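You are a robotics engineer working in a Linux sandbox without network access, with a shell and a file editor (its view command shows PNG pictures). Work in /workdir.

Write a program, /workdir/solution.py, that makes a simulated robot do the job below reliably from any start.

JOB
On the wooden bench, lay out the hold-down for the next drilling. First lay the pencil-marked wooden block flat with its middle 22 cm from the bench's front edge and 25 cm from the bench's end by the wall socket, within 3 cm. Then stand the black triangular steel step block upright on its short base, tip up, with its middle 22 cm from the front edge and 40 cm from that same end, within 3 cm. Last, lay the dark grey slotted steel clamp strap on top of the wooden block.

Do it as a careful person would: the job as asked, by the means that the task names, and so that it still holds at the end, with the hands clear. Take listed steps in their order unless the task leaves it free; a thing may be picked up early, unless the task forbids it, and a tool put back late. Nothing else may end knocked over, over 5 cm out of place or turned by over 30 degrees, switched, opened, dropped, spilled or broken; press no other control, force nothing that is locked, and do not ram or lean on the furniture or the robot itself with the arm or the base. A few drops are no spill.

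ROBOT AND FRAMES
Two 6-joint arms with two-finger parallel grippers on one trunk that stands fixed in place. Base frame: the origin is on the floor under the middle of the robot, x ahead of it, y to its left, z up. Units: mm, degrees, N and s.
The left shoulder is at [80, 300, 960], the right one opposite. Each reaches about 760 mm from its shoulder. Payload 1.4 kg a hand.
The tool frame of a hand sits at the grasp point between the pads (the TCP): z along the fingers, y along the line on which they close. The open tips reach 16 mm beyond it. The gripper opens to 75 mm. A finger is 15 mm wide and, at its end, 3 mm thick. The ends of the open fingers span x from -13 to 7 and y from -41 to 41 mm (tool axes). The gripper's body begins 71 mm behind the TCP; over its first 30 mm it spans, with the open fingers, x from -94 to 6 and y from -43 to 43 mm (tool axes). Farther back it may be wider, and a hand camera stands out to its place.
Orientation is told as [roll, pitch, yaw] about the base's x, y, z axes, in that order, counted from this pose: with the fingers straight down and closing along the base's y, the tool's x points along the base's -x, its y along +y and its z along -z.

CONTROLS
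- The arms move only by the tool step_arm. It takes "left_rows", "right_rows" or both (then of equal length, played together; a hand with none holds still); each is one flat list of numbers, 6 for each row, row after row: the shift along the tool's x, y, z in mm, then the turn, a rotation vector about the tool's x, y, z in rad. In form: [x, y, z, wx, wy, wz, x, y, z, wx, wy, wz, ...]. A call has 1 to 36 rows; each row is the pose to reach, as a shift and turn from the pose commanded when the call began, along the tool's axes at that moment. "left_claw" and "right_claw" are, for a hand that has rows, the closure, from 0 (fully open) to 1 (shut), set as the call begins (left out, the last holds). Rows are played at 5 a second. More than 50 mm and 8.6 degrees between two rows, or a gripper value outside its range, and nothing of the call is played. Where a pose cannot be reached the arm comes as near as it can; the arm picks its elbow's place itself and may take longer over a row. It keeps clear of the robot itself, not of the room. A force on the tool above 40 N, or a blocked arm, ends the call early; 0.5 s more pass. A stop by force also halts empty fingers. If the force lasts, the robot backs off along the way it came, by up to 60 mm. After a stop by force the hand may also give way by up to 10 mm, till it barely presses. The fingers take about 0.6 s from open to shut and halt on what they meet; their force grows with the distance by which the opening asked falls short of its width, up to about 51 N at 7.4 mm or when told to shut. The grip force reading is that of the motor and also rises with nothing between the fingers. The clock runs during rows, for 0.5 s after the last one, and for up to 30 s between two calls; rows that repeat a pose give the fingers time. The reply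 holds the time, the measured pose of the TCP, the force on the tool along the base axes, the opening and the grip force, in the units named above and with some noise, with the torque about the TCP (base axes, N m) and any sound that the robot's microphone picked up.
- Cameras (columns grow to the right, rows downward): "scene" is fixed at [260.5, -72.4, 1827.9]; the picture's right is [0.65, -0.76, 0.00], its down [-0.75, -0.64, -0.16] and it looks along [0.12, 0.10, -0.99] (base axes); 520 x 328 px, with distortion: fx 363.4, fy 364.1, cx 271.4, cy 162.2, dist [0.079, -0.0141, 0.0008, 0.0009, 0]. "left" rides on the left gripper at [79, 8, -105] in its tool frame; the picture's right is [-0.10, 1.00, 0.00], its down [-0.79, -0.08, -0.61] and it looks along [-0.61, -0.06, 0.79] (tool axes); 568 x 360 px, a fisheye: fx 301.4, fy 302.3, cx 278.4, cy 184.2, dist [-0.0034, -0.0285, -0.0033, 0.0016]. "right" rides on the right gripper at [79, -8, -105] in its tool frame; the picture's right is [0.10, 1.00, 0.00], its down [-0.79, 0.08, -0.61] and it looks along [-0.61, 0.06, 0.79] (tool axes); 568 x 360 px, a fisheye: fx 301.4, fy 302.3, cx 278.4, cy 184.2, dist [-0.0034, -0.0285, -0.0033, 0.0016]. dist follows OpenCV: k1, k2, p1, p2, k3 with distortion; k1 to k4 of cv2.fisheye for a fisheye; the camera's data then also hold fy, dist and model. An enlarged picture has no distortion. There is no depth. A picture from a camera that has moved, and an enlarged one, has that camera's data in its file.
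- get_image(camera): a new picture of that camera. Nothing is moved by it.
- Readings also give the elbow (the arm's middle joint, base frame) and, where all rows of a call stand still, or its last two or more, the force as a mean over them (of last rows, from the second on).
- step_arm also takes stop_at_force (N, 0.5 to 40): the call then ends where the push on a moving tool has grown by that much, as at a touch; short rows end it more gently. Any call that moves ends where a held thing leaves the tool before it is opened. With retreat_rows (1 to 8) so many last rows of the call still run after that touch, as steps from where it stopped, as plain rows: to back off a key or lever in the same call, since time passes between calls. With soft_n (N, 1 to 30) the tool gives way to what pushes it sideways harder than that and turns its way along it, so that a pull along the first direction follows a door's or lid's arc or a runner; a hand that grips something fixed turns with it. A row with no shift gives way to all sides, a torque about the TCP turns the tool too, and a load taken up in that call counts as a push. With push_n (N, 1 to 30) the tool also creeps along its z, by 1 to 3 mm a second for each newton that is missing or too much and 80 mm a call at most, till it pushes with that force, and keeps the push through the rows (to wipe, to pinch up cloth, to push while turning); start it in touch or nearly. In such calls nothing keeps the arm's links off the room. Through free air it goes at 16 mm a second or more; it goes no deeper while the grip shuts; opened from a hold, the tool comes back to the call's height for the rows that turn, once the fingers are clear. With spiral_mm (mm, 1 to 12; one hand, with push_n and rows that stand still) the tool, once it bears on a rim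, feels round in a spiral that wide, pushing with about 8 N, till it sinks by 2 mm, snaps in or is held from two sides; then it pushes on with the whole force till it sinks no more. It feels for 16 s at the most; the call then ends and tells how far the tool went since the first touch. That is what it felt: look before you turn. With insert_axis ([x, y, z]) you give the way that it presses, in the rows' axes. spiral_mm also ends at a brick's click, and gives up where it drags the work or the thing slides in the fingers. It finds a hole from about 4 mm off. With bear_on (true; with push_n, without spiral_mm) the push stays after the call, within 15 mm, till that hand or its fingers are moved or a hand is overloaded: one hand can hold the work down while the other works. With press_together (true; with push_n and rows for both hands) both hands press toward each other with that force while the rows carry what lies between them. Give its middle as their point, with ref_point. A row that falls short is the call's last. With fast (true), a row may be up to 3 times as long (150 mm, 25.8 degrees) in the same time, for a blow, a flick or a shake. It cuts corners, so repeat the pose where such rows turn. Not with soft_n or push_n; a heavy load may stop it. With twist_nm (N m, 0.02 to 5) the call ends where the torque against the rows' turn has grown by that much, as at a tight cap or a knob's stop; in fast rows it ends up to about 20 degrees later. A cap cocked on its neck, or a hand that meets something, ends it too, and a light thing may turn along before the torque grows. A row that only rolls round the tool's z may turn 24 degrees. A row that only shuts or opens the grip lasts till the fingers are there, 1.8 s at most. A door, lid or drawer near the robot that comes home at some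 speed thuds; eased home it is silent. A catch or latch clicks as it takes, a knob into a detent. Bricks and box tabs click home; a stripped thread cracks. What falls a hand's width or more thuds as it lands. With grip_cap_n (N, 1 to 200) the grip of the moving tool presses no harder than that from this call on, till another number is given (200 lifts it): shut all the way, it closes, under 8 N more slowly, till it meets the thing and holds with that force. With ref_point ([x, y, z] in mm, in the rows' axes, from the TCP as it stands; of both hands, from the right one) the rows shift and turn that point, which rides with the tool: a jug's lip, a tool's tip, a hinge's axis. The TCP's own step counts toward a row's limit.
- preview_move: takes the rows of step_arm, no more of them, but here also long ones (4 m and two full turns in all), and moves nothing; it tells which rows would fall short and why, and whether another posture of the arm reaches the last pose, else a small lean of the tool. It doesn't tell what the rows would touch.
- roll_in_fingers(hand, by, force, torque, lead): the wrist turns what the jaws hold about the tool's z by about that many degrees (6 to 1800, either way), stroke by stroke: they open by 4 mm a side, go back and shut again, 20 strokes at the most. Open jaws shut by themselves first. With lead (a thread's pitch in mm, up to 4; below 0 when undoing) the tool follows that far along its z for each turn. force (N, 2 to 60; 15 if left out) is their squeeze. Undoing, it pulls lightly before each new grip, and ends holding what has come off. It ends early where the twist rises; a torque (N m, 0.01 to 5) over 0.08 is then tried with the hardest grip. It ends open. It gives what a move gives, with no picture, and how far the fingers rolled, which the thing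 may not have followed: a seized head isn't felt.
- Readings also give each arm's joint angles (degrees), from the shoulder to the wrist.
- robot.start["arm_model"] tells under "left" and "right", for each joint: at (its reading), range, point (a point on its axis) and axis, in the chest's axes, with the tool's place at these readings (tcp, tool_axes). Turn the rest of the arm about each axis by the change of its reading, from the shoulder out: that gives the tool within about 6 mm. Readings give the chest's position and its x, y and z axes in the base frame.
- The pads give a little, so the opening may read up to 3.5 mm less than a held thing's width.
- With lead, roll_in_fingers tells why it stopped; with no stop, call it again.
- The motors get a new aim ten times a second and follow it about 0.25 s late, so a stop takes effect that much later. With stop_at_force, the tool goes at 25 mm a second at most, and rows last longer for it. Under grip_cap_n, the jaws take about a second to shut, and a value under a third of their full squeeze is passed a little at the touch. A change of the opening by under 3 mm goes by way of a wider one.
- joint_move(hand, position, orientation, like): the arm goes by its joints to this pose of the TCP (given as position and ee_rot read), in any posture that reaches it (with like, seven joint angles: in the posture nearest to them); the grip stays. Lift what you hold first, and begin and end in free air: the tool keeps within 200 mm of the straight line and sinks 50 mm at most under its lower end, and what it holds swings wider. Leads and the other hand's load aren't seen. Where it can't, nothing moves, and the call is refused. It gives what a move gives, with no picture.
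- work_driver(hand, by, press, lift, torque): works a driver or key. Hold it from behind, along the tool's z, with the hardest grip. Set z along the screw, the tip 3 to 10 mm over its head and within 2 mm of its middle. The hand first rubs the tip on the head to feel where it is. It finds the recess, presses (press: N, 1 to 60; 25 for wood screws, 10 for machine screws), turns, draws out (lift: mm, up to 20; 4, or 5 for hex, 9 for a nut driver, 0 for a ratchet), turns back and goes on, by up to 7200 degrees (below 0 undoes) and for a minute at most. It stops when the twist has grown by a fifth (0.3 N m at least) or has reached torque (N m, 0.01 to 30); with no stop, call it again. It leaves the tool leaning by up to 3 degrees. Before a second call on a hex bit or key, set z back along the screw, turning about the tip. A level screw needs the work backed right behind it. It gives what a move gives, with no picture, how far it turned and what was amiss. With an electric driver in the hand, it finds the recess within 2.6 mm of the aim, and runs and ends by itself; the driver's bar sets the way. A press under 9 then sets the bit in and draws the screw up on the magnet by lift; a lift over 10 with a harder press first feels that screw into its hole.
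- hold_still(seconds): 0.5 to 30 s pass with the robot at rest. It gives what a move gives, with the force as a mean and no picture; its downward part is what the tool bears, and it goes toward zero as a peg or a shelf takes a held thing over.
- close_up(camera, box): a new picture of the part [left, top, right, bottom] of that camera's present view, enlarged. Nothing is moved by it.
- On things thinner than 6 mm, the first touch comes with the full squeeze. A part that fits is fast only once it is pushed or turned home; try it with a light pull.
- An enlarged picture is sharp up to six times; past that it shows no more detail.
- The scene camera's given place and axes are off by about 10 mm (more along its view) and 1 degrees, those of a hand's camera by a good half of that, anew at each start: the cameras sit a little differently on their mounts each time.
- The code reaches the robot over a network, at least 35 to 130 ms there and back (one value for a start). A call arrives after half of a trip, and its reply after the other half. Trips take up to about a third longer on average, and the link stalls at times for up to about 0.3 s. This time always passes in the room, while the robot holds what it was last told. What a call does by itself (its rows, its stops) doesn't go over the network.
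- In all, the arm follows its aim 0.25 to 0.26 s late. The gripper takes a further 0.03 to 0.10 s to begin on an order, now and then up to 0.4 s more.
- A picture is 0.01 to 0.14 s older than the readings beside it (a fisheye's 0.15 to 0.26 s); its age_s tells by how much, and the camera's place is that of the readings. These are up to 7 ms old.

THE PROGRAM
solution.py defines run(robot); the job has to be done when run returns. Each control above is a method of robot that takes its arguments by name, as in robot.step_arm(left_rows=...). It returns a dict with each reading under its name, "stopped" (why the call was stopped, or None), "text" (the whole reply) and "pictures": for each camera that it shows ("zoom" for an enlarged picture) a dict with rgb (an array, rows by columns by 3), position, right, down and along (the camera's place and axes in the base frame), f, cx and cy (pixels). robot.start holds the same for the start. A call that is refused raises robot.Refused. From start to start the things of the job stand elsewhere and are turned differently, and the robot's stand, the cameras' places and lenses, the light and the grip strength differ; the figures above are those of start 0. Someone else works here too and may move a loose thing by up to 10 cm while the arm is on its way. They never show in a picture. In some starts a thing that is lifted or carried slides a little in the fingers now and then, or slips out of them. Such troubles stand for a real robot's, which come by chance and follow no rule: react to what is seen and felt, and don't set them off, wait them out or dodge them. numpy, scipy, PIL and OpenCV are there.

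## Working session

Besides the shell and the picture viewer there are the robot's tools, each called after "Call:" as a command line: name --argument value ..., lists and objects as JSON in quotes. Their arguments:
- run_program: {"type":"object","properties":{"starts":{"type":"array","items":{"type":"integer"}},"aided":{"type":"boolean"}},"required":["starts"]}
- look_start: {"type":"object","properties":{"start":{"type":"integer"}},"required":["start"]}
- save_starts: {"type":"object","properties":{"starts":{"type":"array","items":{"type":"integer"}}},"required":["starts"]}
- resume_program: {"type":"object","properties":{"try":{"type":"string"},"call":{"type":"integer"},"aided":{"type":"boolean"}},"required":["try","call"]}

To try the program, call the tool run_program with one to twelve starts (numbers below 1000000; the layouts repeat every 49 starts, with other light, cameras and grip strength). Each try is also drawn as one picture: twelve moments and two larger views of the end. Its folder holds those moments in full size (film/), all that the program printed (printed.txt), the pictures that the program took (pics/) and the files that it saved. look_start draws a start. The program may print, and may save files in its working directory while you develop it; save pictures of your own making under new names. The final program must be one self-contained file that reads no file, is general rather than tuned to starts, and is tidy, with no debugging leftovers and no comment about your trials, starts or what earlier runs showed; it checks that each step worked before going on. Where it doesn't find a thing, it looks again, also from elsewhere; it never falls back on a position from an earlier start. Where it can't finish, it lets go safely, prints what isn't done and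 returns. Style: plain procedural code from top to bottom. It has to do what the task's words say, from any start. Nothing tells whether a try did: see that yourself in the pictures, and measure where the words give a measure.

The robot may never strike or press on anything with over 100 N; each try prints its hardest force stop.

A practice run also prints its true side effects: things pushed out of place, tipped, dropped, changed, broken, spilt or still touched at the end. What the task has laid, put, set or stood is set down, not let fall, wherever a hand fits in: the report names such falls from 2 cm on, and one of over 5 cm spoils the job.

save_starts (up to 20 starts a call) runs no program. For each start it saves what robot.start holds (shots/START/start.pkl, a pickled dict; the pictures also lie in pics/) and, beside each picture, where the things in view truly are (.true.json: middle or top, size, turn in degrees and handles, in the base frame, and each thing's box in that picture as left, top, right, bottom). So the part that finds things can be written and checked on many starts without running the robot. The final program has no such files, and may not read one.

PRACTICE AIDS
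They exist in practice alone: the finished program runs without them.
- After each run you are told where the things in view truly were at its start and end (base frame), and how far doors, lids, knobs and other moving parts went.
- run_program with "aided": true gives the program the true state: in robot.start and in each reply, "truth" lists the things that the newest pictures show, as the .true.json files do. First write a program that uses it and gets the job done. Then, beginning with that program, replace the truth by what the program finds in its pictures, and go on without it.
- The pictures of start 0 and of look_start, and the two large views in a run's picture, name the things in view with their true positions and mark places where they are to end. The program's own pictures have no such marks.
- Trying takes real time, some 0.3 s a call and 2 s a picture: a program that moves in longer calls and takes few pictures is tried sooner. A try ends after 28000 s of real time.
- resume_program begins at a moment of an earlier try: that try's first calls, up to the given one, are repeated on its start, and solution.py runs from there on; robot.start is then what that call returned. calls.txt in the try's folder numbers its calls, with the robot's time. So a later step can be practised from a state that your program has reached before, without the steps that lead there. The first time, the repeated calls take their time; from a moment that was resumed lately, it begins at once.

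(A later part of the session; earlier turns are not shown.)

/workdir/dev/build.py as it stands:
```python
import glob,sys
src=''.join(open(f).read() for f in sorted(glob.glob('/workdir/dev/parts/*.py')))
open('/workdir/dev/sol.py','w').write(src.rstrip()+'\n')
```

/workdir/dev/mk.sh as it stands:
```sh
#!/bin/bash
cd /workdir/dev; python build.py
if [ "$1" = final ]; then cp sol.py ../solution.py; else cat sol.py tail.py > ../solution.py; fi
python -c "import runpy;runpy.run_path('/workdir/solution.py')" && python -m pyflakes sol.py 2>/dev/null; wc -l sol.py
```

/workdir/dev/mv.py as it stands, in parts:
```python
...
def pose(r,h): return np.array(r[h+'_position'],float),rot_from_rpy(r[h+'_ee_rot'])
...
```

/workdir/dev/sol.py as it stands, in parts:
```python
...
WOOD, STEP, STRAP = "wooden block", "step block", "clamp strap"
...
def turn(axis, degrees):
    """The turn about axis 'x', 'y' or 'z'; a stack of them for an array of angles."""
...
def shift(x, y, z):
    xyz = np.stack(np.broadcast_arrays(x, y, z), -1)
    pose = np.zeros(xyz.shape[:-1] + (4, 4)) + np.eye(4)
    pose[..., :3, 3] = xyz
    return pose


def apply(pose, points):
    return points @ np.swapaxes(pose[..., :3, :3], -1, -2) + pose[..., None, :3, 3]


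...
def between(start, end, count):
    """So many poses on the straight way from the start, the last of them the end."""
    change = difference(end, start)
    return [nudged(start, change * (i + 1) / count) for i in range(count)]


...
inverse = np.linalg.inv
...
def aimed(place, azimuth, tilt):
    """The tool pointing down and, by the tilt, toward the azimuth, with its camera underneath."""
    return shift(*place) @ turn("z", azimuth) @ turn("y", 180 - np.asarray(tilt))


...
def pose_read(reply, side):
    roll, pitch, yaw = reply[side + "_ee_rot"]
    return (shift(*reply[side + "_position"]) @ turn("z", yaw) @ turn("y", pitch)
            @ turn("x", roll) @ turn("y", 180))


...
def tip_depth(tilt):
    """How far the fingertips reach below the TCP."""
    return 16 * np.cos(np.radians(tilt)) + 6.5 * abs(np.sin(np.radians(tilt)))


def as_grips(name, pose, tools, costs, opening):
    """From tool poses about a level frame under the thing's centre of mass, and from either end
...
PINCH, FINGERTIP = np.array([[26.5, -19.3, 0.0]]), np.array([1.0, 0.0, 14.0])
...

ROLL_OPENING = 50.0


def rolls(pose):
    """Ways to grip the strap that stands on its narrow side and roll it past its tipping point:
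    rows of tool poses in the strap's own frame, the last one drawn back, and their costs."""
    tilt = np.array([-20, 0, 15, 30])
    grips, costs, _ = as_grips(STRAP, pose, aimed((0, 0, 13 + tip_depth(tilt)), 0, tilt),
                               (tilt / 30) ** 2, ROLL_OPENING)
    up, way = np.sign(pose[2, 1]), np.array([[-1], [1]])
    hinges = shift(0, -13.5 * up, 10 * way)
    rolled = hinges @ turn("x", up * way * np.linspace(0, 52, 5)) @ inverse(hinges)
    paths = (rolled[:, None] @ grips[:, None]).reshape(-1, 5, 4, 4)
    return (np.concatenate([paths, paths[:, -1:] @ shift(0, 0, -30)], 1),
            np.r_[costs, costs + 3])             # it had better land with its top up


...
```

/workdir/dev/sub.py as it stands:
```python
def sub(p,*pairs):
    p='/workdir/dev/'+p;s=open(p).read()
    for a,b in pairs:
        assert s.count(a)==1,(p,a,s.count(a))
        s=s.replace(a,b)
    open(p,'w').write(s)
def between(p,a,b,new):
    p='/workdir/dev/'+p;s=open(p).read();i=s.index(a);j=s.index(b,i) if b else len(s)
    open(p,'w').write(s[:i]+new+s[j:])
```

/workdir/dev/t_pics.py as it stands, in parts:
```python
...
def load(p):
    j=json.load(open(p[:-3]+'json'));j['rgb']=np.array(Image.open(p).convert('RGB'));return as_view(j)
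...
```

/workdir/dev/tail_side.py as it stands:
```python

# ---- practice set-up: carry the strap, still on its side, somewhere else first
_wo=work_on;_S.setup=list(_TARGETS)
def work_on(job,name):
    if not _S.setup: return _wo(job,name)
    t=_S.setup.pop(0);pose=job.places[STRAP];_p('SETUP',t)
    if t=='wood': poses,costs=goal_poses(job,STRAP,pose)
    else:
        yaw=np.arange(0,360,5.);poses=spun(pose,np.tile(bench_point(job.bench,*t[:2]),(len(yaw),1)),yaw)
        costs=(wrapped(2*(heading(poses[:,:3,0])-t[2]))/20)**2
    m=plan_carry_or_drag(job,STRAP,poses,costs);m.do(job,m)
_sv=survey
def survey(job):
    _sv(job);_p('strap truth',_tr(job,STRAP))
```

```bash
cd /workdir/runs/038_start357; grep -E "^   #(12[5-9]|13[0-3]|15[1-9]) " mv.txt | cut -c1-160; cd /workdir/dev; python - <<'E'
import pickle,sol
from sol import *
np.set_printoptions(suppress=True,precision=1,linewidth=200)
L=pickle.load(open('../runs/038_start357/log.pkl','rb'))
for i in list(range(126,133))+list(range(152,159)):
    n,k,r=L[i]
    if 'left_position' in r:
        P=pose_read(r,'left');print(i,n,'roll %.0f'%np.degrees(np.arcsin(P[2,1])),r['left_grip_width'],r['left_wrist_torque'],[ (t['centre'],t['tilt']) for t in r.get('truth',[]) if 'strap' in t['name']])
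E
```

```text
   #125 529s l n6 [489.2 126.2 930.2] off [ 0.5 -0.7  0. ] dq [-0.   0.2 -0.4  0.2 -0.1 -0.1] w 49.8 L0.0 F4 
   #126 531s l n5 [488.7 127.  928. ] off [-0.   0.1 -2.2] dq [ 0.1  0.1  0.3 -0.3 -0.2  0. ] w 19.7 L0.0 F6 
   #127 539s l n36 [491.2 154.6 928.1] off [0.3 0.2 1.7] dq [-0.1 -0.2 -0.3  0.4  0.5  0.3] w 20.4 L0.0 F3 
   #128 541s l n5 [491.1 154.1 928.3] off [ 0.2 -0.3  1.8] dq [-0.  -0.2 -0.1  0.1 -0.   0.2] w 28.6 L0.0 F3 
   #129 544s l n13 [483.8 177.8 939.5] off [-1.2 -0.  -4.8] dq [-0.1  0.5  0.2  0.1  0.3 -0.1] w 28.3 L0.0 F3 
   #130 546s l n5 [483.9 177.9 939.7] off [-1.1  0.1 -4.6] dq [-0.1  0.5  0.1  0.2  0.3 -0.1] w 28.3 L0.0 F3 
   #131 547s l n6 [480.6 187.3 966.3] off [-0.9 -0.3 -3.4] dq [-0.1  0.3  0.1  0.1  0.3 -0.1] w 28.3 L0.0 F4 
   #132 549s l n5 [ 474.8  212.8 1014.7] off [-0.8  1.   5. ] dq [ 0.3 -0.6  0.1  0.1 -0.4  0.1] w 75.0 L0.0 F7 
   #151 580s l n6 [490.6 130.6 928.6] off [ 0.4  0.1 -1.6] dq [-0.   0.3 -0.1  0.   0.2 -0.1] w 50.0 L0.0 F7 
   #152 581s l n5 [490.7 132.  928.5] off [ 0.5  1.5 -1.7] dq [ 0.1  0.2  0.  -0.   0.4 -0. ] w 19.7 L0.0 F6 
   #153 589s l n36 [493.4 159.9 925.7] off [ 0.9  2.  -0.8] dq [-0.  -0.2 -0.1  0.2  1.1  0.6] w 19.7 L0.0 F1 
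   #154 591s l n5 [493.4 159.7 925.8] off [ 0.9  1.7 -0.7] dq [ 0.  -0.1 -0.1  0.   0.7  0.6] w 27.7 L0.0 F1 
   #155 594s l n13 [486.1 181.  939.8] off [-0.6 -0.4 -4.5] dq [-0.1  0.4  0.2 -0.2  0.5 -0.4] w 27.7 L0.0 F3 
   #156 596s l n5 [486.1 181.1 940. ] off [-0.6 -0.3 -4.3] dq [-0.1  0.4  0.2 -0.1  0.5 -0.4] w 27.7 L0.0 F1 
   #157 597s l n6 [483.2 190.4 967.4] off [-0.6 -0.5 -2.5] dq [-0.1  0.4 -0.1  0.3  0.2 -0. ] w 27.7 L0.0 F2 
   #158 599s l n5 [ 478.   216.4 1013.5] off [0.1 1.3 3.5] dq [ 0.2 -0.3 -0.3  0.3  0.   0.2] w 75.0 L0.0 F3 
126 step_arm roll -0 19.7 [0.01, -0.11, 0.02] [([490.0, 132.0, 914.0], 90)]
127 step_arm roll -51 20.4 [0.11, 0.11, 0.03] [([492.0, 149.0, 917.0], 55)]
128 step_arm roll -52 28.6 [0.12, 0.08, 0.0] [([491.0, 144.0, 916.0], 70)]
129 step_arm roll -52 28.3 [0.04, 0.0, 0.04] [([491.0, 137.0, 913.0], 90)]
130 step_arm roll -52 28.3 [0.07, 0.03, 0.05] [([491.0, 137.0, 913.0], 90)]
131 step_arm roll -51 28.3 [0.07, -0.02, 0.05] [([491.0, 137.0, 913.0], 90)]
132 step_arm roll -52 75.0 [0.03, 0.0, 0.02] [([491.0, 137.0, 913.0], 90)]
152 step_arm roll 1 19.7 [0.13, 0.08, 0.01] [([491.0, 137.0, 914.0], 90)]
153 step_arm roll -50 19.7 [0.06, 0.15, -0.05] [([493.0, 152.0, 916.0], 39)]
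154 step_arm roll -51 27.7 [0.04, 0.08, 0.0] [([493.0, 154.0, 915.0], 31)]
155 step_arm roll -51 27.7 [0.1, 0.0, 0.04] [([493.0, 157.0, 910.0], 0)]
156 step_arm roll -51 27.7 [0.08, 0.01, 0.05] [([493.0, 157.0, 910.0], 0)]
157 step_arm roll -51 27.7 [0.01, 0.0, 0.03] [([493.0, 157.0, 910.0], 0)]
158 step_arm roll -51 75.0 [0.08, 0.01, 0.04] [([493.0, 157.0, 910.0], 0)]
```

```bash
cd /workdir/dev; python - <<'E'
from sub import *
sub('parts/60_plan.py',
('''    tilt = np.array([-20, 0, 15, 30])
    grips, costs, _ = as_grips(STRAP, pose, aimed((0, 0, 13 + tip_depth(tilt)), 0, tilt),
                               (tilt / 30) ** 2, ROLL_OPENING)
''','''    tilt = np.array([-10, 0, 15, 30])
    grips, costs, _ = as_grips(STRAP, pose, aimed((0, 0, 14 + tip_depth(tilt)), 0, tilt),
                               (tilt / 30) ** 2, ROLL_OPENING)
    tips = apply(grips, FINGERTIP[None])[:, 0]
    grips = shift(HEEL - tips[:, 0], 0, 0) @ grips      # beside the slot it would swivel
'''),
('np.linspace(0, 52, 5)','np.linspace(0, 56, 5)'),
('ROLL_OPENING = 50.0\n','HEEL, ROLL_OPENING = -46.0, 50.0                 # the middle of the strap\'s solid end\n'))
E
./mk.sh final; (cat sol.py tail.py; echo "_TARGETS=[(120,520,60),(42,400,90)]"; cat tail_side.py) > ../solution.py
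```

```text
1680 sol.py
```

Call:
resume_program --try "035_start357" --call 164 --aided true

```text
start 357: the program ran to its end; ended at 691 s after 213 calls; force stops 0; side effects: none; picture: runs/040_start357/film.png
truly, at the start (base frame, mm): wooden block middle [500.0, 152.0, 909.0], turned 0.0 degrees; side bench top top [693.0, -450.0, 900.0], turned -90.0 degrees; steel step block middle [428.0, -37.0, 913.0], turned -176.0 degrees; steel clamp strap middle [628.0, -297.0, 910.0], turned -42.0 degrees; left side bench drawer middle [566.0, -121.0, 778.0], slid to 0.0 (shut 0.0, open 415.0); microfibre cloth middle [570.0, -508.0, 903.0], its own corners [[451.0, -642.0, 903.0], [694.0, -629.0, 904.0], [684.0, -383.0, 903.0], [440.0, -395.0, 904.0]], 100% lying open; spare cap screw middle [468.0, -690.0, 916.0], turned 0.0 degrees
truly, at the end (base frame, mm): wooden block middle [590.0, 48.0, 909.0], turned 6.0 degrees; side bench top top [693.0, -450.0, 900.0], turned -90.0 degrees; steel step block middle [587.0, -101.0, 942.0], turned 114.0 degrees; steel clamp strap middle [589.0, 42.0, 928.0], turned 95.0 degrees; spare cap screw middle [468.0, -690.0, 916.0], turned 0.0 degrees; microfibre cloth middle [570.0, -508.0, 903.0], its own corners [[451.0, -642.0, 903.0], [694.0, -629.0, 904.0], [684.0, -383.0, 903.0], [440.0, -395.0, 904.0]], 100% lying open
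truly, parts that move: left side bench drawer slides from 0 (shut) to 415 (open) mm: 0 at the start, 0 to 0 on the way, 0 at the end; pack two catch turns from 0 (shut) to 9 (open) degrees: -0 at the start, -0 to -0 on the way, -0 at the end; g clamp screw turns from 5000 (shut) to 0 (open) degrees: -0 at the start, -0 to -0 on the way, -0 at the end; g clamp pad slides from -25 (shut) to 42 (open) mm: -0 at the start, -0 to -0 on the way, -0 at the end
```

```bash
cd /workdir/dev; (cat sol.py tail.py; echo "_TARGETS=[]"; cat tail_side.py) > ../solution.py
```

```text
(no output)
```

Call:
resume_program --try "038_start357" --call 272 --aided true

```text
start 357: the program ran to its end; ended at 668 s after 89 calls; force stops 0; side effects: none; picture: runs/041_start357/film.png
truly, at the start (base frame, mm): wooden block middle [500.0, 152.0, 909.0], turned 0.0 degrees; side bench top top [693.0, -450.0, 900.0], turned -90.0 degrees; steel step block middle [428.0, -37.0, 913.0], turned -176.0 degrees; steel clamp strap middle [628.0, -297.0, 910.0], turned -42.0 degrees; left side bench drawer middle [566.0, -121.0, 778.0], slid to 0.0 (shut 0.0, open 415.0); microfibre cloth middle [570.0, -508.0, 903.0], its own corners [[451.0, -642.0, 903.0], [694.0, -629.0, 904.0], [684.0, -383.0, 903.0], [440.0, -395.0, 904.0]], 100% lying open; spare cap screw middle [468.0, -690.0, 916.0], turned 0.0 degrees
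truly, at the end (base frame, mm): wooden block middle [590.0, 51.0, 909.0], turned 6.0 degrees; side bench top top [693.0, -450.0, 900.0], turned -90.0 degrees; steel step block middle [587.0, -101.0, 942.0], turned 114.0 degrees; steel clamp strap middle [594.0, 50.0, 928.0], turned -85.0 degrees; spare cap screw middle [468.0, -690.0, 916.0], turned 0.0 degrees; microfibre cloth middle [570.0, -508.0, 903.0], its own corners [[451.0, -642.0, 903.0], [694.0, -629.0, 904.0], [684.0, -383.0, 903.0], [440.0, -395.0, 904.0]], 100% lying open
truly, parts that move: left side bench drawer slides from 0 (shut) to 415 (open) mm: 0 at the start, 0 to 0 on the way, 0 at the end; pack two catch turns from 0 (shut) to 9 (open) degrees: -0 at the start, -0 to -0 on the way, -0 at the end; g clamp screw turns from 5000 (shut) to 0 (open) degrees: -0 at the start, -0 to -0 on the way, -0 at the end; g clamp pad slides from -25 (shut) to 42 (open) mm: -0 at the start, -0 to -0 on the way, -0 at the end
```

Call:
resume_program --try "035_start357" --call 260 --aided true

```text
start 357: the program ran to its end; ended at 701 s after 92 calls; force stops 0; side effects: none; picture: runs/042_start357/film.png
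truly, at the start (base frame, mm): wooden block middle [500.0, 152.0, 909.0], turned 0.0 degrees; side bench top top [693.0, -450.0, 900.0], turned -90.0 degrees; steel step block middle [428.0, -37.0, 913.0], turned -176.0 degrees; steel clamp strap middle [628.0, -297.0, 910.0], turned -42.0 degrees; left side bench drawer middle [566.0, -121.0, 778.0], slid to 0.0 (shut 0.0, open 415.0); microfibre cloth middle [570.0, -508.0, 903.0], its own corners [[451.0, -642.0, 903.0], [694.0, -629.0, 904.0], [684.0, -383.0, 903.0], [440.0, -395.0, 904.0]], 100% lying open; spare cap screw middle [468.0, -690.0, 916.0], turned 0.0 degrees
truly, at the end (base frame, mm): wooden block middle [590.0, 48.0, 909.0], turned 6.0 degrees; side bench top top [693.0, -450.0, 900.0], turned -90.0 degrees; steel step block middle [587.0, -101.0, 942.0], turned 114.0 degrees; steel clamp strap middle [596.0, 44.0, 928.0], turned 95.0 degrees; spare cap screw middle [468.0, -690.0, 916.0], turned 0.0 degrees; microfibre cloth middle [570.0, -508.0, 903.0], its own corners [[451.0, -642.0, 903.0], [694.0, -629.0, 904.0], [684.0, -383.0, 903.0], [440.0, -395.0, 904.0]], 100% lying open
truly, parts that move: left side bench drawer slides from 0 (shut) to 415 (open) mm: 0 at the start, 0 to 0 on the way, 0 at the end; g clamp screw turns from 5000 (shut) to 0 (open) degrees: -0 at the start, -0 to -0 on the way, -0 at the end; pack two catch turns from 0 (shut) to 9 (open) degrees: -0 at the start, -0 to -0 on the way, -0 at the end; g clamp pad slides from -25 (shut) to 42 (open) mm: -0 at the start, -0 to -0 on the way, -0 at the end
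```

```bash
cd /workdir/dev; ./mk.sh final; cd /workdir/runs; for d in 04[012]_*; do echo "== $d"; grep -E "SETUP|truth|lay_flat|MOVE|Trouble|Done|Not done|Error" $d/out.txt | cut -c1-110; done
```

```text
1680 sol.py
== 040_start357
#26 strap truth T[576.0, -270.0, 913.0] y30.0 t90 [900.0, 927.0]
#26 SETUP (120, 520, 60)
#58 strap truth T[492.0, -226.0, 913.0] y-94.0 t90 [900.0, 927.0]
#58 SETUP (42, 400, 90)
#87 strap truth T[412.0, -104.0, 913.0] y-64.0 t90 [900.0, 927.0]
#87 MOVE right strp 80,440 z0 y92 r2 c0 t25  h20 2s
#117 strap truth T[449.0, -143.0, 913.0] y-64.0 t90 [900.0, 927.0]
#117 lay_flat right c0.0 0s
#148 strap truth T[437.0, -141.0, 910.0] y6.0 t0 [900.0, 920.0]
#148 MOVE left strp 222,248 z18 y-174 r0 c1 t45  h38 0s
Trouble: stopped in row 18 (left hand): the held thing left the tool; the commanded pose is now the measured o
#175 strap truth T[440.0, -103.0, 910.0] y13.0 t0 [900.0, 920.0]
#175 MOVE left strp 222,248 z18 y-174 r0 c1 t45  h38 0s
#212 strap truth T[589.0, 42.0, 928.0] y95.0 t0 [918.0, 938.0]
Done: the block, the step block and the strap are in their places.
== 041_start357
#26 strap truth T[483.0, 135.0, 913.0] y-161.0 t90 [900.0, 927.0]
#26 lay_flat left c0.2 0s
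#57 strap truth T[486.0, 152.0, 910.0] y-91.0 t0 [900.0, 920.0]
#57 MOVE left strp 222,245 z18 y6 r0 c0 t40  h38 0s
#88 strap truth T[594.0, 50.0, 928.0] y-85.0 t0 [918.0, 938.0]
Done: the block, the step block and the strap are in their places.
== 042_start357
#26 strap truth T[482.0, -141.0, 913.0] y166.0 t90 [900.0, 927.0]
#26 lay_flat right c3.1 0s
#58 strap truth T[476.0, -153.0, 910.0] y48.0 t180 [900.0, 920.0]
#58 MOVE left strp 221,249 z18 y6 r0 c1 t40  h38 0s
#91 strap truth T[596.0, 44.0, 928.0] y95.0 t180 [918.0, 938.0]
Done: the block, the step block and the strap are in their places.
```

```bash
cd /workdir/dev; python - <<'E'
from sub import *
between('parts/60_plan.py',"    up, way = np.sign(pose[2, 1]), np.array([[-1], [1]])","def rolling_costs",
'''    up = np.sign(pose[2, 1])
    hinge = shift(0, -13.5 * up, -10)            # an edge of its underside, so it lands top up
    paths = hinge @ turn("x", -up * np.linspace(0, 56, 5)) @ inverse(hinge) @ grips[:, None]
    return np.concatenate([paths, paths[:, -1:] @ shift(0, 0, -30)], 1), costs


''')
E
./mk.sh; sed -n '/^HEEL/,/^# ----/p' sol.py; awk 'length>100{print FILENAME": "FNR}' sol.py
```

```text
1678 sol.py
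HEEL, ROLL_OPENING = -46.0, 50.0                 # the middle of the strap's solid end


def rolls(pose):
    """Ways to grip the strap that stands on its narrow side and roll it past its tipping point:
    rows of tool poses in the strap's own frame, the last one drawn back, and their costs."""
    tilt = np.array([-10, 0, 15, 30])
    grips, costs, _ = as_grips(STRAP, pose, aimed((0, 0, 14 + tip_depth(tilt)), 0, tilt),
                               (tilt / 30) ** 2, ROLL_OPENING)
    tips = apply(grips, FINGERTIP[None])[:, 0]
    grips = shift(HEEL - tips[:, 0], 0, 0) @ grips      # beside the slot it would swivel
    up = np.sign(pose[2, 1])
    hinge = shift(0, -13.5 * up, -10)            # an edge of its underside, so it lands top up
    paths = hinge @ turn("x", -up * np.linspace(0, 56, 5)) @ inverse(hinge) @ grips[:, None]
    return np.concatenate([paths, paths[:, -1:] @ shift(0, 0, -30)], 1), costs


def rolling_costs(job, poses):
    """For each pose that the strap may be moved to: what each roll costs each hand."""
    others = all_but(job.places, STRAP)
    paths, costs = rolls(job.places[STRAP])
    tools = poses[:, None, None] @ paths[:, (0, 4, 5)]
    tools = np.concatenate([tools, over_tool(tools[:, :, :1], 15, 45)], 2)
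    return np.stack([costs + tool_costs(hand, tools, ROLL_OPENING, others).max(2)
                     for hand in job.hands.values()], 1)


def plan_laying_flat(job):
    """Roll the strap off its narrow side where it is, or first take it to where that goes."""
    pose = job.places[STRAP]
    costs = rolling_costs(job, pose[None])[0]
    if (np.isfinite(costs.min()) and not on_wood(STRAP, pose)
            and min(on_bench(job.bench, pose[:3, 3])) > 50):
        side, choice = np.unravel_index(costs.argmin(), costs.shape)
        return SimpleNamespace(do=lay_flat, name=STRAP, hand=list(job.hands.values())[side],
                               roll=rolls(pose)[0][choice], cost=costs.min())
    spares, costs = spare_poses(job, STRAP, pose)
    return plan_carry_or_drag(job, STRAP, spares, costs + rolling_costs(job, spares).min((1, 2)))


# ---------------------------------------------------------------- handling the things
```

Call:
resume_program --try "035_start357" --call 260 --aided true

```text
start 357: the program ran to its end; ended at 744 s after 128 calls; force stops 0; side effects: none; picture: runs/043_start357/film.png
truly, at the start (base frame, mm): wooden block middle [500.0, 152.0, 909.0], turned 0.0 degrees; side bench top top [693.0, -450.0, 900.0], turned -90.0 degrees; steel step block middle [428.0, -37.0, 913.0], turned -176.0 degrees; steel clamp strap middle [628.0, -297.0, 910.0], turned -42.0 degrees; left side bench drawer middle [566.0, -121.0, 778.0], slid to 0.0 (shut 0.0, open 415.0); microfibre cloth middle [570.0, -508.0, 903.0], its own corners [[451.0, -642.0, 903.0], [694.0, -629.0, 904.0], [684.0, -383.0, 903.0], [440.0, -395.0, 904.0]], 100% lying open; spare cap screw middle [468.0, -690.0, 916.0], turned 0.0 degrees
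truly, at the end (base frame, mm): wooden block middle [590.0, 48.0, 909.0], turned 6.0 degrees; side bench top top [693.0, -450.0, 900.0], turned -90.0 degrees; steel step block middle [587.0, -101.0, 942.0], turned 114.0 degrees; steel clamp strap middle [587.0, 43.0, 928.0], turned -85.0 degrees; spare cap screw middle [468.0, -690.0, 916.0], turned 0.0 degrees; microfibre cloth middle [570.0, -508.0, 903.0], its own corners [[451.0, -642.0, 903.0], [694.0, -629.0, 904.0], [684.0, -383.0, 903.0], [440.0, -395.0, 904.0]], 100% lying open
truly, parts that move: left side bench drawer slides from 0 (shut) to 415 (open) mm: 0 at the start, 0 to 0 on the way, 0 at the end; pack two catch turns from 0 (shut) to 9 (open) degrees: -0 at the start, -0 to -0 on the way, -0 at the end; g clamp screw turns from 5000 (shut) to 0 (open) degrees: -0 at the start, -0 to -0 on the way, -0 at the end; g clamp pad slides from -25 (shut) to 42 (open) mm: -0 at the start, -0 to -0 on the way, -0 at the end
```

```bash
cd /workdir/dev; ./mk.sh final; cd /workdir/runs; for d in 043_*; do echo "== $d"; grep -E "took|lay_flat|MOVE|Trouble|Done|Not done|Error" $d/out.txt | cut -c1-130; done
```

```text
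1678 sol.py
== 043_start357
#26 lay_flat left c3.7 0s
#44 took w 19.7 [-2.1  0.6 -0.4] T[482.0, -141.0, 914.0] y111.0 t90 [900.0, 927.0]
#63 MOVE left strp 221,249 z18 y6 r0 c1 t45  h38 0s
#76 took w 26.7 [ 0.9  0.1 -1.2] T[492.0, -130.0, 910.0] y-121.0 t0 [900.0, 920.0]
Trouble: stopped in row 9 (left hand): the held thing left the tool; the commanded pose is now the measured one
#92 MOVE left strp 213,250 z18 y6 r0 c1 t40  h38 0s
#104 took w 26.7 [ 0.1  1.3 -1.7] T[488.0, -128.0, 910.0] y-122.0 t0 [900.0, 920.0]
Done: the block, the step block and the strap are in their places.
```

Call:
run_program --starts '[376,377,378,379,380,381,382,383,384,386,387,388]' --aided false

```text
start 376: the program ran to its end; ended at 249 s after 126 calls; force stops 0; side effects: none; picture: runs/044_start376/film.png
truly, at the start (base frame, mm): wooden block middle [478.0, 13.0, 909.0], turned 0.0 degrees; side bench top top [643.0, -500.0, 900.0], turned -90.0 degrees; steel step block middle [378.0, -87.0, 913.0], turned -176.0 degrees; steel clamp strap middle [493.0, -236.0, 910.0], turned -96.0 degrees; microfibre cloth middle [520.0, -558.0, 903.0], its own corners [[401.0, -692.0, 903.0], [644.0, -679.0, 904.0], [634.0, -433.0, 903.0], [390.0, -445.0, 904.0]], 100% lying open; spare cap screw middle [418.0, -740.0, 916.0], turned 0.0 degrees
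truly, at the end (base frame, mm): wooden block middle [552.0, 14.0, 909.0], turned -3.0 degrees; side bench top top [643.0, -500.0, 900.0], turned -90.0 degrees; steel step block middle [535.0, -149.0, 942.0], turned 69.0 degrees; steel clamp strap middle [547.0, 17.0, 928.0], turned -92.0 degrees; spare cap screw middle [418.0, -740.0, 916.0], turned 0.0 degrees; microfibre cloth middle [520.0, -558.0, 903.0], its own corners [[401.0, -692.0, 903.0], [644.0, -679.0, 904.0], [634.0, -433.0, 903.0], [390.0, -445.0, 904.0]], 100% lying open
truly, parts that move: pack two catch turns from 0 (shut) to 9 (open) degrees: -0 at the start, -0 to -0 on the way, -0 at the end; left side bench drawer slides from 0 (shut) to 415 (open) mm: 0 at the start, 0 to 0 on the way, 0 at the end; g clamp screw turns from 5000 (shut) to 0 (open) degrees: -0 at the start, -0 to -0 on the way, -0 at the end
Trouble: the wooden block is no longer where it was
Done: the block, the step block and the strap are in their places.

start 377: the program ran to its end; ended at 269 s after 138 calls; force stops 0; side effects: none; picture: runs/044_start377/film.png
truly, at the start (base frame, mm): wooden block middle [470.0, 112.0, 909.0], turned 0.0 degrees; side bench top top [693.0, -500.0, 900.0], turned -90.0 degrees; steel step block middle [428.0, -87.0, 913.0], turned -176.0 degrees; steel clamp strap middle [474.0, -292.0, 910.0], turned 101.0 degrees; left side bench drawer middle [566.0, -171.0, 778.0], slid to 0.0 (shut 0.0, open 415.0); microfibre cloth middle [570.0, -558.0, 903.0], its own corners [[451.0, -692.0, 903.0], [694.0, -679.0, 904.0], [684.0, -433.0, 903.0], [440.0, -445.0, 904.0]], 100% lying open
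truly, at the end (base frame, mm): wooden block middle [586.0, -5.0, 909.0], turned 6.0 degrees; side bench top top [693.0, -500.0, 900.0], turned -90.0 degrees; steel step block middle [583.0, -150.0, 942.0], turned 104.0 degrees; steel clamp strap middle [587.0, -2.0, 928.0], turned 96.0 degrees
truly, parts that move: left side bench drawer slides from 0 (shut) to 415 (open) mm: 0 at the start, 0 to 0 on the way, 0 at the end; pack two catch turns from 0 (shut) to 9 (open) degrees: -0 at the start, -0 to -0 on the way, -0 at the end; g clamp screw turns from 5000 (shut) to 0 (open) degrees: -0 at the start, -0 to -0 on the way, -0 at the end; g clamp pad slides from -25 (shut) to 42 (open) mm: -0 at the start, -0 to -0 on the way, -0 at the end
Done: the block, the step block and the strap are in their places.

start 378: the program ran to its end; ended at 259 s after 139 calls; force stops 0; side effects: none; picture: runs/044_start378/film.png
truly, at the start (base frame, mm): wooden block middle [471.0, 175.0, 909.0], turned 0.0 degrees; side bench top top [693.0, -450.0, 900.0], turned -90.0 degrees; steel step block middle [428.0, -37.0, 913.0], turned -176.0 degrees; steel clamp strap middle [441.0, -163.0, 910.0], turned 87.0 degrees; left side bench drawer middle [566.0, -121.0, 778.0], slid to 0.0 (shut 0.0, open 415.0); microfibre cloth middle [570.0, -508.0, 903.0], its own corners [[451.0, -642.0, 903.0], [694.0, -629.0, 904.0], [684.0, -383.0, 903.0], [440.0, -395.0, 904.0]], 100% lying open; spare cap screw middle [468.0, -690.0, 916.0], turned 0.0 degrees
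truly, at the end (base frame, mm): wooden block middle [589.0, 49.0, 909.0], turned 6.0 degrees; side bench top top [693.0, -450.0, 900.0], turned -90.0 degrees; steel step block middle [586.0, -96.0, 942.0], turned 128.0 degrees; steel clamp strap middle [582.0, 53.0, 928.0], turned 101.0 degrees; spare cap screw middle [468.0, -690.0, 916.0], turned 0.0 degrees; microfibre cloth middle [570.0, -508.0, 903.0], its own corners [[451.0, -642.0, 903.0], [694.0, -629.0, 904.0], [684.0, -383.0, 903.0], [440.0, -395.0, 904.0]], 100% lying open
truly, parts that move: left side bench drawer slides from 0 (shut) to 415 (open) mm: 0 at the start, 0 to 0 on the way, 0 at the end; pack two catch turns from 0 (shut) to 9 (open) degrees: -0 at the start, -0 to -0 on the way, -0 at the end; g clamp screw turns from 5000 (shut) to 0 (open) degrees: -0 at the start, -0 to -0 on the way, -0 at the end; g clamp pad slides from -25 (shut) to 42 (open) mm: -0 at the start, -0 to -0 on the way, -0 at the end
Done: the block, the step block and the strap are in their places.

start 379: the program ran to its end; ended at 442 s after 235 calls; force stops 0; side effects: none; picture: runs/044_start379/film.png
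truly, at the start (base frame, mm): wooden block middle [569.0, 54.0, 909.0], turned 0.0 degrees; side bench top top [743.0, -450.0, 900.0], turned -90.0 degrees; steel step block middle [478.0, -37.0, 913.0], turned -176.0 degrees; steel clamp strap middle [463.0, -231.0, 910.0], turned -169.0 degrees; left side bench drawer middle [616.0, -121.0, 778.0], slid to 0.0 (shut 0.0, open 415.0); microfibre cloth middle [620.0, -508.0, 903.0], its own corners [[501.0, -642.0, 903.0], [744.0, -629.0, 904.0], [734.0, -383.0, 903.0], [490.0, -395.0, 904.0]], 100% lying open; spare cap screw middle [518.0, -690.0, 916.0], turned 0.0 degrees
truly, at the end (base frame, mm): wooden block middle [640.0, 43.0, 909.0], turned -6.0 degrees; side bench top top [743.0, -450.0, 900.0], turned -90.0 degrees; steel step block middle [641.0, -106.0, 942.0], turned 119.0 degrees; steel clamp strap middle [636.0, 38.0, 928.0], turned -98.0 degrees; spare cap screw middle [518.0, -690.0, 916.0], turned 0.0 degrees
truly, parts that move: left side bench drawer slides from 0 (shut) to 415 (open) mm: 0 at the start, 0 to 0 on the way, 0 at the end; pack two catch turns from 0 (shut) to 9 (open) degrees: -0 at the start, -0 to -0 on the way, -0 at the end; g clamp screw turns from 5000 (shut) to 0 (open) degrees: -0 at the start, -0 to -0 on the way, -0 at the end; g clamp pad slides from -25 (shut) to 42 (open) mm: -0 at the start, -0 to -0 on the way, -0 at the end
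Trouble: stopped in row 12 (left hand): the held thing left the tool; the commanded pose is now the measured one
Done: the block, the step block and the strap are in their places.

start 380: the program ran to its end; ended at 275 s after 146 calls; force stops 0; side effects: none; picture: runs/044_start380/film.png
truly, at the start (base frame, mm): wooden block middle [517.0, 112.0, 909.0], turned 0.0 degrees; side bench top top [693.0, -450.0, 900.0], turned -90.0 degrees; steel step block middle [428.0, -37.0, 913.0], turned -176.0 degrees; steel clamp strap middle [611.0, -265.0, 910.0], turned -62.0 degrees; left side bench drawer middle [566.0, -121.0, 778.0], slid to 0.0 (shut 0.0, open 415.0); microfibre cloth middle [570.0, -508.0, 903.0], its own corners [[451.0, -642.0, 903.0], [694.0, -629.0, 904.0], [684.0, -383.0, 903.0], [440.0, -395.0, 904.0]], 100% lying open; spare cap screw middle [468.0, -690.0, 916.0], turned 0.0 degrees
truly, at the end (base frame, mm): wooden block middle [591.0, 48.0, 909.0], turned 6.0 degrees; side bench top top [693.0, -450.0, 900.0], turned -90.0 degrees; steel step block middle [584.0, -103.0, 942.0], turned 111.0 degrees; steel clamp strap middle [597.0, 55.0, 928.0], turned -80.0 degrees; spare cap screw middle [468.0, -690.0, 916.0], turned 0.0 degrees; microfibre cloth middle [570.0, -508.0, 903.0], its own corners [[451.0, -642.0, 903.0], [694.0, -629.0, 904.0], [684.0, -383.0, 903.0], [440.0, -395.0, 904.0]], 100% lying open
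truly, parts that move: left side bench drawer slides from 0 (shut) to 415 (open) mm: 0 at the start, 0 to 0 on the way, 0 at the end; pack two catch turns from 0 (shut) to 9 (open) degrees: -0 at the start, -0 to -0 on the way, -0 at the end; g clamp screw turns from 5000 (shut) to 0 (open) degrees: -0 at the start, -0 to -0 on the way, -0 at the end; g clamp pad slides from -25 (shut) to 42 (open) mm: -0 at the start, -0 to -0 on the way, -0 at the end
Done: the block, the step block and the strap are in their places.

start 381: the program ran to its end; ended at 413 s after 209 calls; force stops 0; side effects: none; picture: runs/044_start381/film.png
truly, at the start (base frame, mm): wooden block middle [518.0, 176.0, 909.0], turned 0.0 degrees; side bench top top [693.0, -400.0, 900.0], turned -90.0 degrees; steel step block middle [428.0, 13.0, 913.0], turned -176.0 degrees; steel clamp strap middle [441.0, -212.0, 910.0], turned -142.0 degrees; microfibre cloth middle [570.0, -458.0, 903.0], its own corners [[451.0, -592.0, 903.0], [694.0, -579.0, 904.0], [684.0, -333.0, 903.0], [440.0, -345.0, 904.0]], 100% lying open; left side bench drawer middle [566.0, -71.0, 778.0], slid to 0.0 (shut 0.0, open 415.0); spare cap screw middle [468.0, -640.0, 916.0], turned 0.0 degrees
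truly, at the end (base frame, mm): wooden block middle [587.0, 100.0, 909.0], turned 6.0 degrees; side bench top top [693.0, -400.0, 900.0], turned -90.0 degrees; steel step block middle [583.0, -49.0, 942.0], turned 124.0 degrees; steel clamp strap middle [590.0, 97.0, 928.0], turned -85.0 degrees; spare cap screw middle [468.0, -640.0, 916.0], turned 0.0 degrees
truly, parts that move: left side bench drawer slides from 0 (shut) to 415 (open) mm: 0 at the start, 0 to 0 on the way, 0 at the end; pack two catch turns from 0 (shut) to 9 (open) degrees: -0 at the start, -0 to -0 on the way, -0 at the end; g clamp screw turns from 5000 (shut) to 0 (open) degrees: -0 at the start, -0 to -0 on the way, -0 at the end; g clamp pad slides from -25 (shut) to 42 (open) mm: -0 at the start, -0 to -0 on the way, -0 at the end
Trouble: stopped in row 12 (left hand): the held thing left the tool; the commanded pose is now the measured one
Trouble: stopped in row 1 (left hand): the held thing left the tool; the commanded pose is now the measured one
Trouble: stopped in row 1 (left hand): the held thing left the tool; the commanded pose is now the measured one
Done: the block, the step block and the strap are in their places.

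start 382: the program ran to its end; ended at 376 s after 197 calls; force stops 0; side effects: none; picture: runs/044_start382/film.png
truly, at the start (base frame, mm): wooden block middle [550.0, 148.0, 909.0], turned 0.0 degrees; side bench top top [743.0, -450.0, 900.0], turned -90.0 degrees; steel step block middle [478.0, -37.0, 913.0], turned -176.0 degrees; steel clamp strap middle [516.0, -254.0, 910.0], turned -128.0 degrees; left side bench drawer middle [616.0, -121.0, 778.0], slid to 0.0 (shut 0.0, open 415.0); microfibre cloth middle [620.0, -508.0, 903.0], its own corners [[501.0, -642.0, 903.0], [744.0, -629.0, 904.0], [734.0, -383.0, 903.0], [490.0, -395.0, 904.0]], 100% lying open; spare cap screw middle [518.0, -690.0, 916.0], turned 0.0 degrees
truly, at the end (base frame, mm): wooden block middle [641.0, 51.0, 909.0], turned 0.0 degrees; side bench top top [743.0, -450.0, 900.0], turned -90.0 degrees; steel step block middle [644.0, -102.0, 942.0], turned 93.0 degrees; steel clamp strap middle [646.0, 47.0, 928.0], turned -90.0 degrees; spare cap screw middle [518.0, -690.0, 916.0], turned 0.0 degrees
truly, parts that move: left side bench drawer slides from 0 (shut) to 415 (open) mm: 0 at the start, 0 to 0 on the way, 0 at the end; pack two catch turns from 0 (shut) to 9 (open) degrees: -0 at the start, -0 to -0 on the way, -0 at the end; g clamp screw turns from 5000 (shut) to 0 (open) degrees: -0 at the start, -0 to -0 on the way, -0 at the end
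Trouble: the clamp strap is no longer where it was
Done: the block, the step block and the strap are in their places.

start 383: the program ran to its end; ended at 264 s after 138 calls; force stops 0; side effects: none; picture: runs/044_start383/film.png
truly, at the start (base frame, mm): wooden block middle [515.0, 157.0, 909.0], turned 0.0 degrees; side bench top top [693.0, -450.0, 900.0], turned -90.0 degrees; steel step block middle [428.0, -37.0, 913.0], turned -176.0 degrees; steel clamp strap middle [501.0, -277.0, 910.0], turned -75.0 degrees; left side bench drawer middle [566.0, -121.0, 778.0], slid to 0.0 (shut 0.0, open 415.0); microfibre cloth middle [570.0, -508.0, 903.0], its own corners [[451.0, -642.0, 903.0], [694.0, -629.0, 904.0], [684.0, -383.0, 903.0], [440.0, -395.0, 904.0]], 100% lying open; spare cap screw middle [468.0, -690.0, 916.0], turned 0.0 degrees
truly, at the end (base frame, mm): wooden block middle [589.0, 47.0, 909.0], turned 7.0 degrees; side bench top top [693.0, -450.0, 900.0], turned -90.0 degrees; steel step block middle [588.0, -99.0, 942.0], turned 122.0 degrees; steel clamp strap middle [587.0, 49.0, 928.0], turned -78.0 degrees; spare cap screw middle [468.0, -690.0, 916.0], turned 0.0 degrees; microfibre cloth middle [570.0, -508.0, 903.0], its own corners [[451.0, -642.0, 903.0], [694.0, -629.0, 904.0], [684.0, -383.0, 903.0], [440.0, -395.0, 904.0]], 100% lying open
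truly, parts that move: left side bench drawer slides from 0 (shut) to 415 (open) mm: 0 at the start, 0 to 0 on the way, 0 at the end; pack two catch turns from 0 (shut) to 9 (open) degrees: -0 at the start, -0 to -0 on the way, -0 at the end; g clamp screw turns from 5000 (shut) to 0 (open) degrees: -0 at the start, -0 to -0 on the way, -0 at the end; g clamp pad slides from -25 (shut) to 42 (open) mm: -0 at the start, -0 to -0 on the way, -0 at the end
Done: the block, the step block and the strap are in their places.

start 384: the program ran to its end; ended at 330 s after 174 calls; force stops 0; side effects: none; picture: runs/044_start384/film.png
truly, at the start (base frame, mm): wooden block middle [542.0, 247.0, 909.0], turned 0.0 degrees; side bench top top [743.0, -400.0, 900.0], turned -90.0 degrees; steel step block middle [478.0, 13.0, 913.0], turned -176.0 degrees; steel clamp strap middle [543.0, -204.0, 910.0], turned 141.0 degrees; microfibre cloth middle [620.0, -458.0, 903.0], its own corners [[501.0, -592.0, 903.0], [744.0, -579.0, 904.0], [734.0, -333.0, 903.0], [490.0, -345.0, 904.0]], 100% lying open; spare cap screw middle [518.0, -640.0, 916.0], turned 0.0 degrees; left side bench drawer middle [616.0, -71.0, 778.0], slid to 0.0 (shut 0.0, open 415.0)
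truly, at the end (base frame, mm): wooden block middle [637.0, 100.0, 909.0], turned 6.0 degrees; side bench top top [743.0, -400.0, 900.0], turned -90.0 degrees; steel step block middle [630.0, -47.0, 942.0], turned -125.0 degrees; steel clamp strap middle [634.0, 92.0, 928.0], turned 95.0 degrees; spare cap screw middle [518.0, -640.0, 916.0], turned 0.0 degrees
truly, parts that move: left side bench drawer slides from 0 (shut) to 415 (open) mm: 0 at the start, 0 to 0 on the way, 0 at the end; pack two catch turns from 0 (shut) to 9 (open) degrees: -0 at the start, -0 to -0 on the way, -0 at the end; g clamp screw turns from 5000 (shut) to 0 (open) degrees: -0 at the start, -0 to -0 on the way, -0 at the end; g clamp pad slides from -25 (shut) to 42 (open) mm: -0 at the start, -0 to -0 on the way, -0 at the end
Trouble: stopped in row 2 (left hand): the arm was blocked; the commanded pose is now the measured one
Done: the block, the step block and the strap are in their places.

start 386: the program ran to its end; ended at 271 s after 147 calls; force stops 0; side effects: none; picture: runs/044_start386/film.png
truly, at the start (base frame, mm): wooden block middle [527.0, 95.0, 909.0], turned 0.0 degrees; side bench top top [693.0, -450.0, 900.0], turned -90.0 degrees; steel step block middle [428.0, -37.0, 913.0], turned -176.0 degrees; steel clamp strap middle [391.0, -207.0, 910.0], turned -11.0 degrees; left side bench drawer middle [566.0, -121.0, 778.0], slid to 0.0 (shut 0.0, open 415.0); microfibre cloth middle [570.0, -508.0, 903.0], its own corners [[451.0, -642.0, 903.0], [694.0, -629.0, 904.0], [684.0, -383.0, 903.0], [440.0, -395.0, 904.0]], 100% lying open; spare cap screw middle [468.0, -690.0, 916.0], turned 0.0 degrees
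truly, at the end (base frame, mm): wooden block middle [586.0, 50.0, 909.0], turned 6.0 degrees; side bench top top [693.0, -450.0, 900.0], turned -90.0 degrees; steel step block middle [584.0, -93.0, 942.0], turned 104.0 degrees; steel clamp strap middle [577.0, 54.0, 928.0], turned -79.0 degrees; spare cap screw middle [468.0, -690.0, 916.0], turned 0.0 degrees; microfibre cloth middle [570.0, -508.0, 903.0], its own corners [[451.0, -642.0, 903.0], [694.0, -629.0, 904.0], [684.0, -383.0, 903.0], [440.0, -395.0, 904.0]], 100% lying open
truly, parts that move: left side bench drawer slides from 0 (shut) to 415 (open) mm: 0 at the start, 0 to 0 on the way, 0 at the end; pack two catch turns from 0 (shut) to 9 (open) degrees: -0 at the start, -0 to -0 on the way, -0 at the end; g clamp screw turns from 5000 (shut) to 0 (open) degrees: -0 at the start, -0 to -0 on the way, -0 at the end; g clamp pad slides from -25 (shut) to 42 (open) mm: -0 at the start, -0 to -0 on the way, -0 at the end
Done: the block, the step block and the strap are in their places.

start 387: the program ran to its end; ended at 266 s after 147 calls; force stops 0; side effects: none; picture: runs/044_start387/film.png
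truly, at the start (base frame, mm): wooden block middle [502.0, 232.0, 909.0], turned 0.0 degrees; side bench top top [693.0, -450.0, 900.0], turned -90.0 degrees; steel step block middle [428.0, -37.0, 913.0], turned -176.0 degrees; steel clamp strap middle [448.0, -266.0, 910.0], turned 38.0 degrees; left side bench drawer middle [566.0, -121.0, 778.0], slid to 0.0 (shut 0.0, open 415.0); microfibre cloth middle [570.0, -508.0, 903.0], its own corners [[451.0, -642.0, 903.0], [694.0, -629.0, 904.0], [684.0, -383.0, 903.0], [440.0, -395.0, 904.0]], 100% lying open; spare cap screw middle [468.0, -690.0, 916.0], turned 0.0 degrees
truly, at the end (base frame, mm): wooden block middle [589.0, 48.0, 909.0], turned 6.0 degrees; side bench top top [693.0, -450.0, 900.0], turned -90.0 degrees; steel step block middle [586.0, -97.0, 942.0], turned 110.0 degrees; steel clamp strap middle [587.0, 47.0, 928.0], turned 101.0 degrees; microfibre cloth middle [570.0, -508.0, 903.0], its own corners [[451.0, -642.0, 903.0], [694.0, -629.0, 904.0], [684.0, -383.0, 903.0], [440.0, -395.0, 904.0]], 100% lying open
truly, parts that move: left side bench drawer slides from 0 (shut) to 415 (open) mm: 0 at the start, 0 to 0 on the way, 0 at the end; pack two catch turns from 0 (shut) to 9 (open) degrees: -0 at the start, -0 to -0 on the way, -0 at the end; g clamp screw turns from 5000 (shut) to 0 (open) degrees: -0 at the start, -0 to -0 on the way, -0 at the end
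Done: the block, the step block and the strap are in their places.

start 388: the program ran to its end; ended at 254 s after 142 calls; force stops 0; side effects: none; picture: runs/044_start388/film.png
truly, at the start (base frame, mm): wooden block middle [419.0, 23.0, 909.0], turned 0.0 degrees; side bench top top [643.0, -500.0, 900.0], turned -90.0 degrees; steel step block middle [378.0, -87.0, 913.0], turned -176.0 degrees; steel clamp strap middle [366.0, -263.0, 910.0], turned -33.0 degrees; microfibre cloth middle [520.0, -558.0, 903.0], its own corners [[401.0, -692.0, 903.0], [644.0, -679.0, 904.0], [634.0, -433.0, 903.0], [390.0, -445.0, 904.0]], 100% lying open; spare cap screw middle [418.0, -740.0, 916.0], turned 0.0 degrees
truly, at the end (base frame, mm): wooden block middle [537.0, 4.0, 909.0], turned 12.0 degrees; side bench top top [643.0, -500.0, 900.0], turned -90.0 degrees; steel step block middle [538.0, -148.0, 942.0], turned 145.0 degrees; steel clamp strap middle [539.0, 6.0, 928.0], turned -78.0 degrees; spare cap screw middle [418.0, -740.0, 916.0], turned 0.0 degrees; microfibre cloth middle [520.0, -558.0, 903.0], its own corners [[401.0, -692.0, 903.0], [644.0, -679.0, 904.0], [634.0, -433.0, 903.0], [390.0, -445.0, 904.0]], 100% lying open
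truly, parts that move: pack two catch turns from 0 (shut) to 9 (open) degrees: -0 at the start, -0 to -0 on the way, -0 at the end; left side bench drawer slides from 0 (shut) to 415 (open) mm: 0 at the start, 0 to 0 on the way, 0 at the end; g clamp screw turns from 5000 (shut) to 0 (open) degrees: -0 at the start, -0 to -0 on the way, -0 at the end; g clamp pad slides from -25 (shut) to 42 (open) mm: -0 at the start, -0 to -0 on the way, -0 at the end
Done: the block, the step block and the strap are in their places.
```

```bash
cd /workdir/runs/044_start384; cat calls.txt | awk '{printf "%s:%s:%s ", $1,$2,substr($4,1,4)}' | fold -w 200; echo; ls film
```

```text
1:1.2:step 2:3.4:step 3:8.2:step 4:9.0:join 5:10.2:step 6:12.4:step 7:17.3:step 8:18.1:join 9:19.7:hold 10:19.8:clos 11:19.9:clos 12:20.0:clos 13:20.1:clos 14:20.2:clos 15:20.3:clos 16:20.4:clos 17:20
.5:clos 18:42.5:step 19:43.6:hold 20:43.7:get_ 21:51.2:step 22:57.0:step 23:58.1:hold 24:58.2:get_ 25:65.7:step 26:71.7:step 27:72.8:hold 28:72.9:get_ 29:75.8:step 30:77.4:step 31:78.5:hold 32:78.6:ge
t_ 33:80.5:step 34:82.5:step 35:84.1:step 36:88.2:step 37:90.0:step 38:91.8:step 39:93.6:step 40:95.8:step 41:97.6:step 42:99.2:hold 43:106.8:step 44:107.6:join 45:107.8:clos 46:107.8:clos 47:108.0:cl
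os 48:108.0:clos 49:108.2:clos 50:108.3:clos 51:108.4:clos 52:108.5:clos 53:118.8:step 54:119.9:hold 55:120.0:get_ 56:123.1:step 57:124.7:step 58:125.8:hold 59:125.9:get_ 60:127.8:step 61:131.6:step 6
2:133.2:step 63:134.8:step 64:136.7:step 65:139.1:step 66:142.5:step 67:143.9:step 68:145.5:step 69:147.1:step 70:149.7:step 71:151.9:step 72:153.5:step 73:155.1:hold 74:162.5:step 75:163.3:join 76:16
3.4:clos 77:163.5:clos 78:163.6:clos 79:163.7:clos 80:163.8:clos 81:163.9:clos 82:164.0:clos 83:164.1:clos 84:174.8:step 85:177.0:step 86:178.1:hold 87:178.2:get_ 88:181.0:step 89:182.6:step 90:183.7:
hold 91:183.8:get_ 92:185.6:step 93:187.6:step 94:189.2:step 95:196.0:step 96:197.1:step 97:198.1:step 98:199.6:step 99:201.2:hold 100:202.8:step 101:204.6:step 102:206.8:step 103:208.4:step 104:216.2
:step 105:217.6:step 106:218.5:join 107:218.6:clos 108:218.7:clos 109:218.8:clos 110:218.9:clos 111:219.0:clos 112:219.1:clos 113:219.2:clos 114:219.3:clos 115:229.8:step 116:230.9:hold 117:231.0:get_
 118:233.7:step 119:235.3:step 120:236.4:hold 121:236.5:get_ 122:238.3:step 123:240.3:step 124:242.0:step 125:249.9:step 126:254.5:step 127:255.5:step 128:257.3:step 129:259.1:step 130:261.7:step 131:
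263.9:step 132:265.6:step 133:267.1:hold 134:273.8:step 135:274.6:join 136:274.7:clos 137:274.8:clos 138:274.9:clos 139:275.0:clos 140:275.1:clos 141:275.2:clos 142:275.3:clos 143:275.4:clos 144:284.7
:step 145:286.5:step 146:287.6:hold 147:287.7:get_ 148:290.8:step 149:292.4:step 150:293.4:step 151:294.4:step 152:295.5:hold 153:295.6:get_ 154:297.5:step 155:299.3:step 156:301.7:step 157:308.9:step
 158:309.9:step 159:311.7:step 160:313.5:step 161:315.3:step 162:317.5:step 163:319.4:step 164:320.9:hold 165:328.6:step 166:329.4:join 167:329.5:clos 168:329.6:clos 169:329.7:clos 170:329.8:clos 171:
329.9:clos 172:329.9:clos 173:330.1:clos 174:330.2:clos 
00_0s.png
01_43s.png
02_66s.png
03_77s.png
04_94s.png
05_119s.png
06_142s.png
07_175s.png
08_207s.png
09_231s.png
10_285s.png
11_330s.png
```

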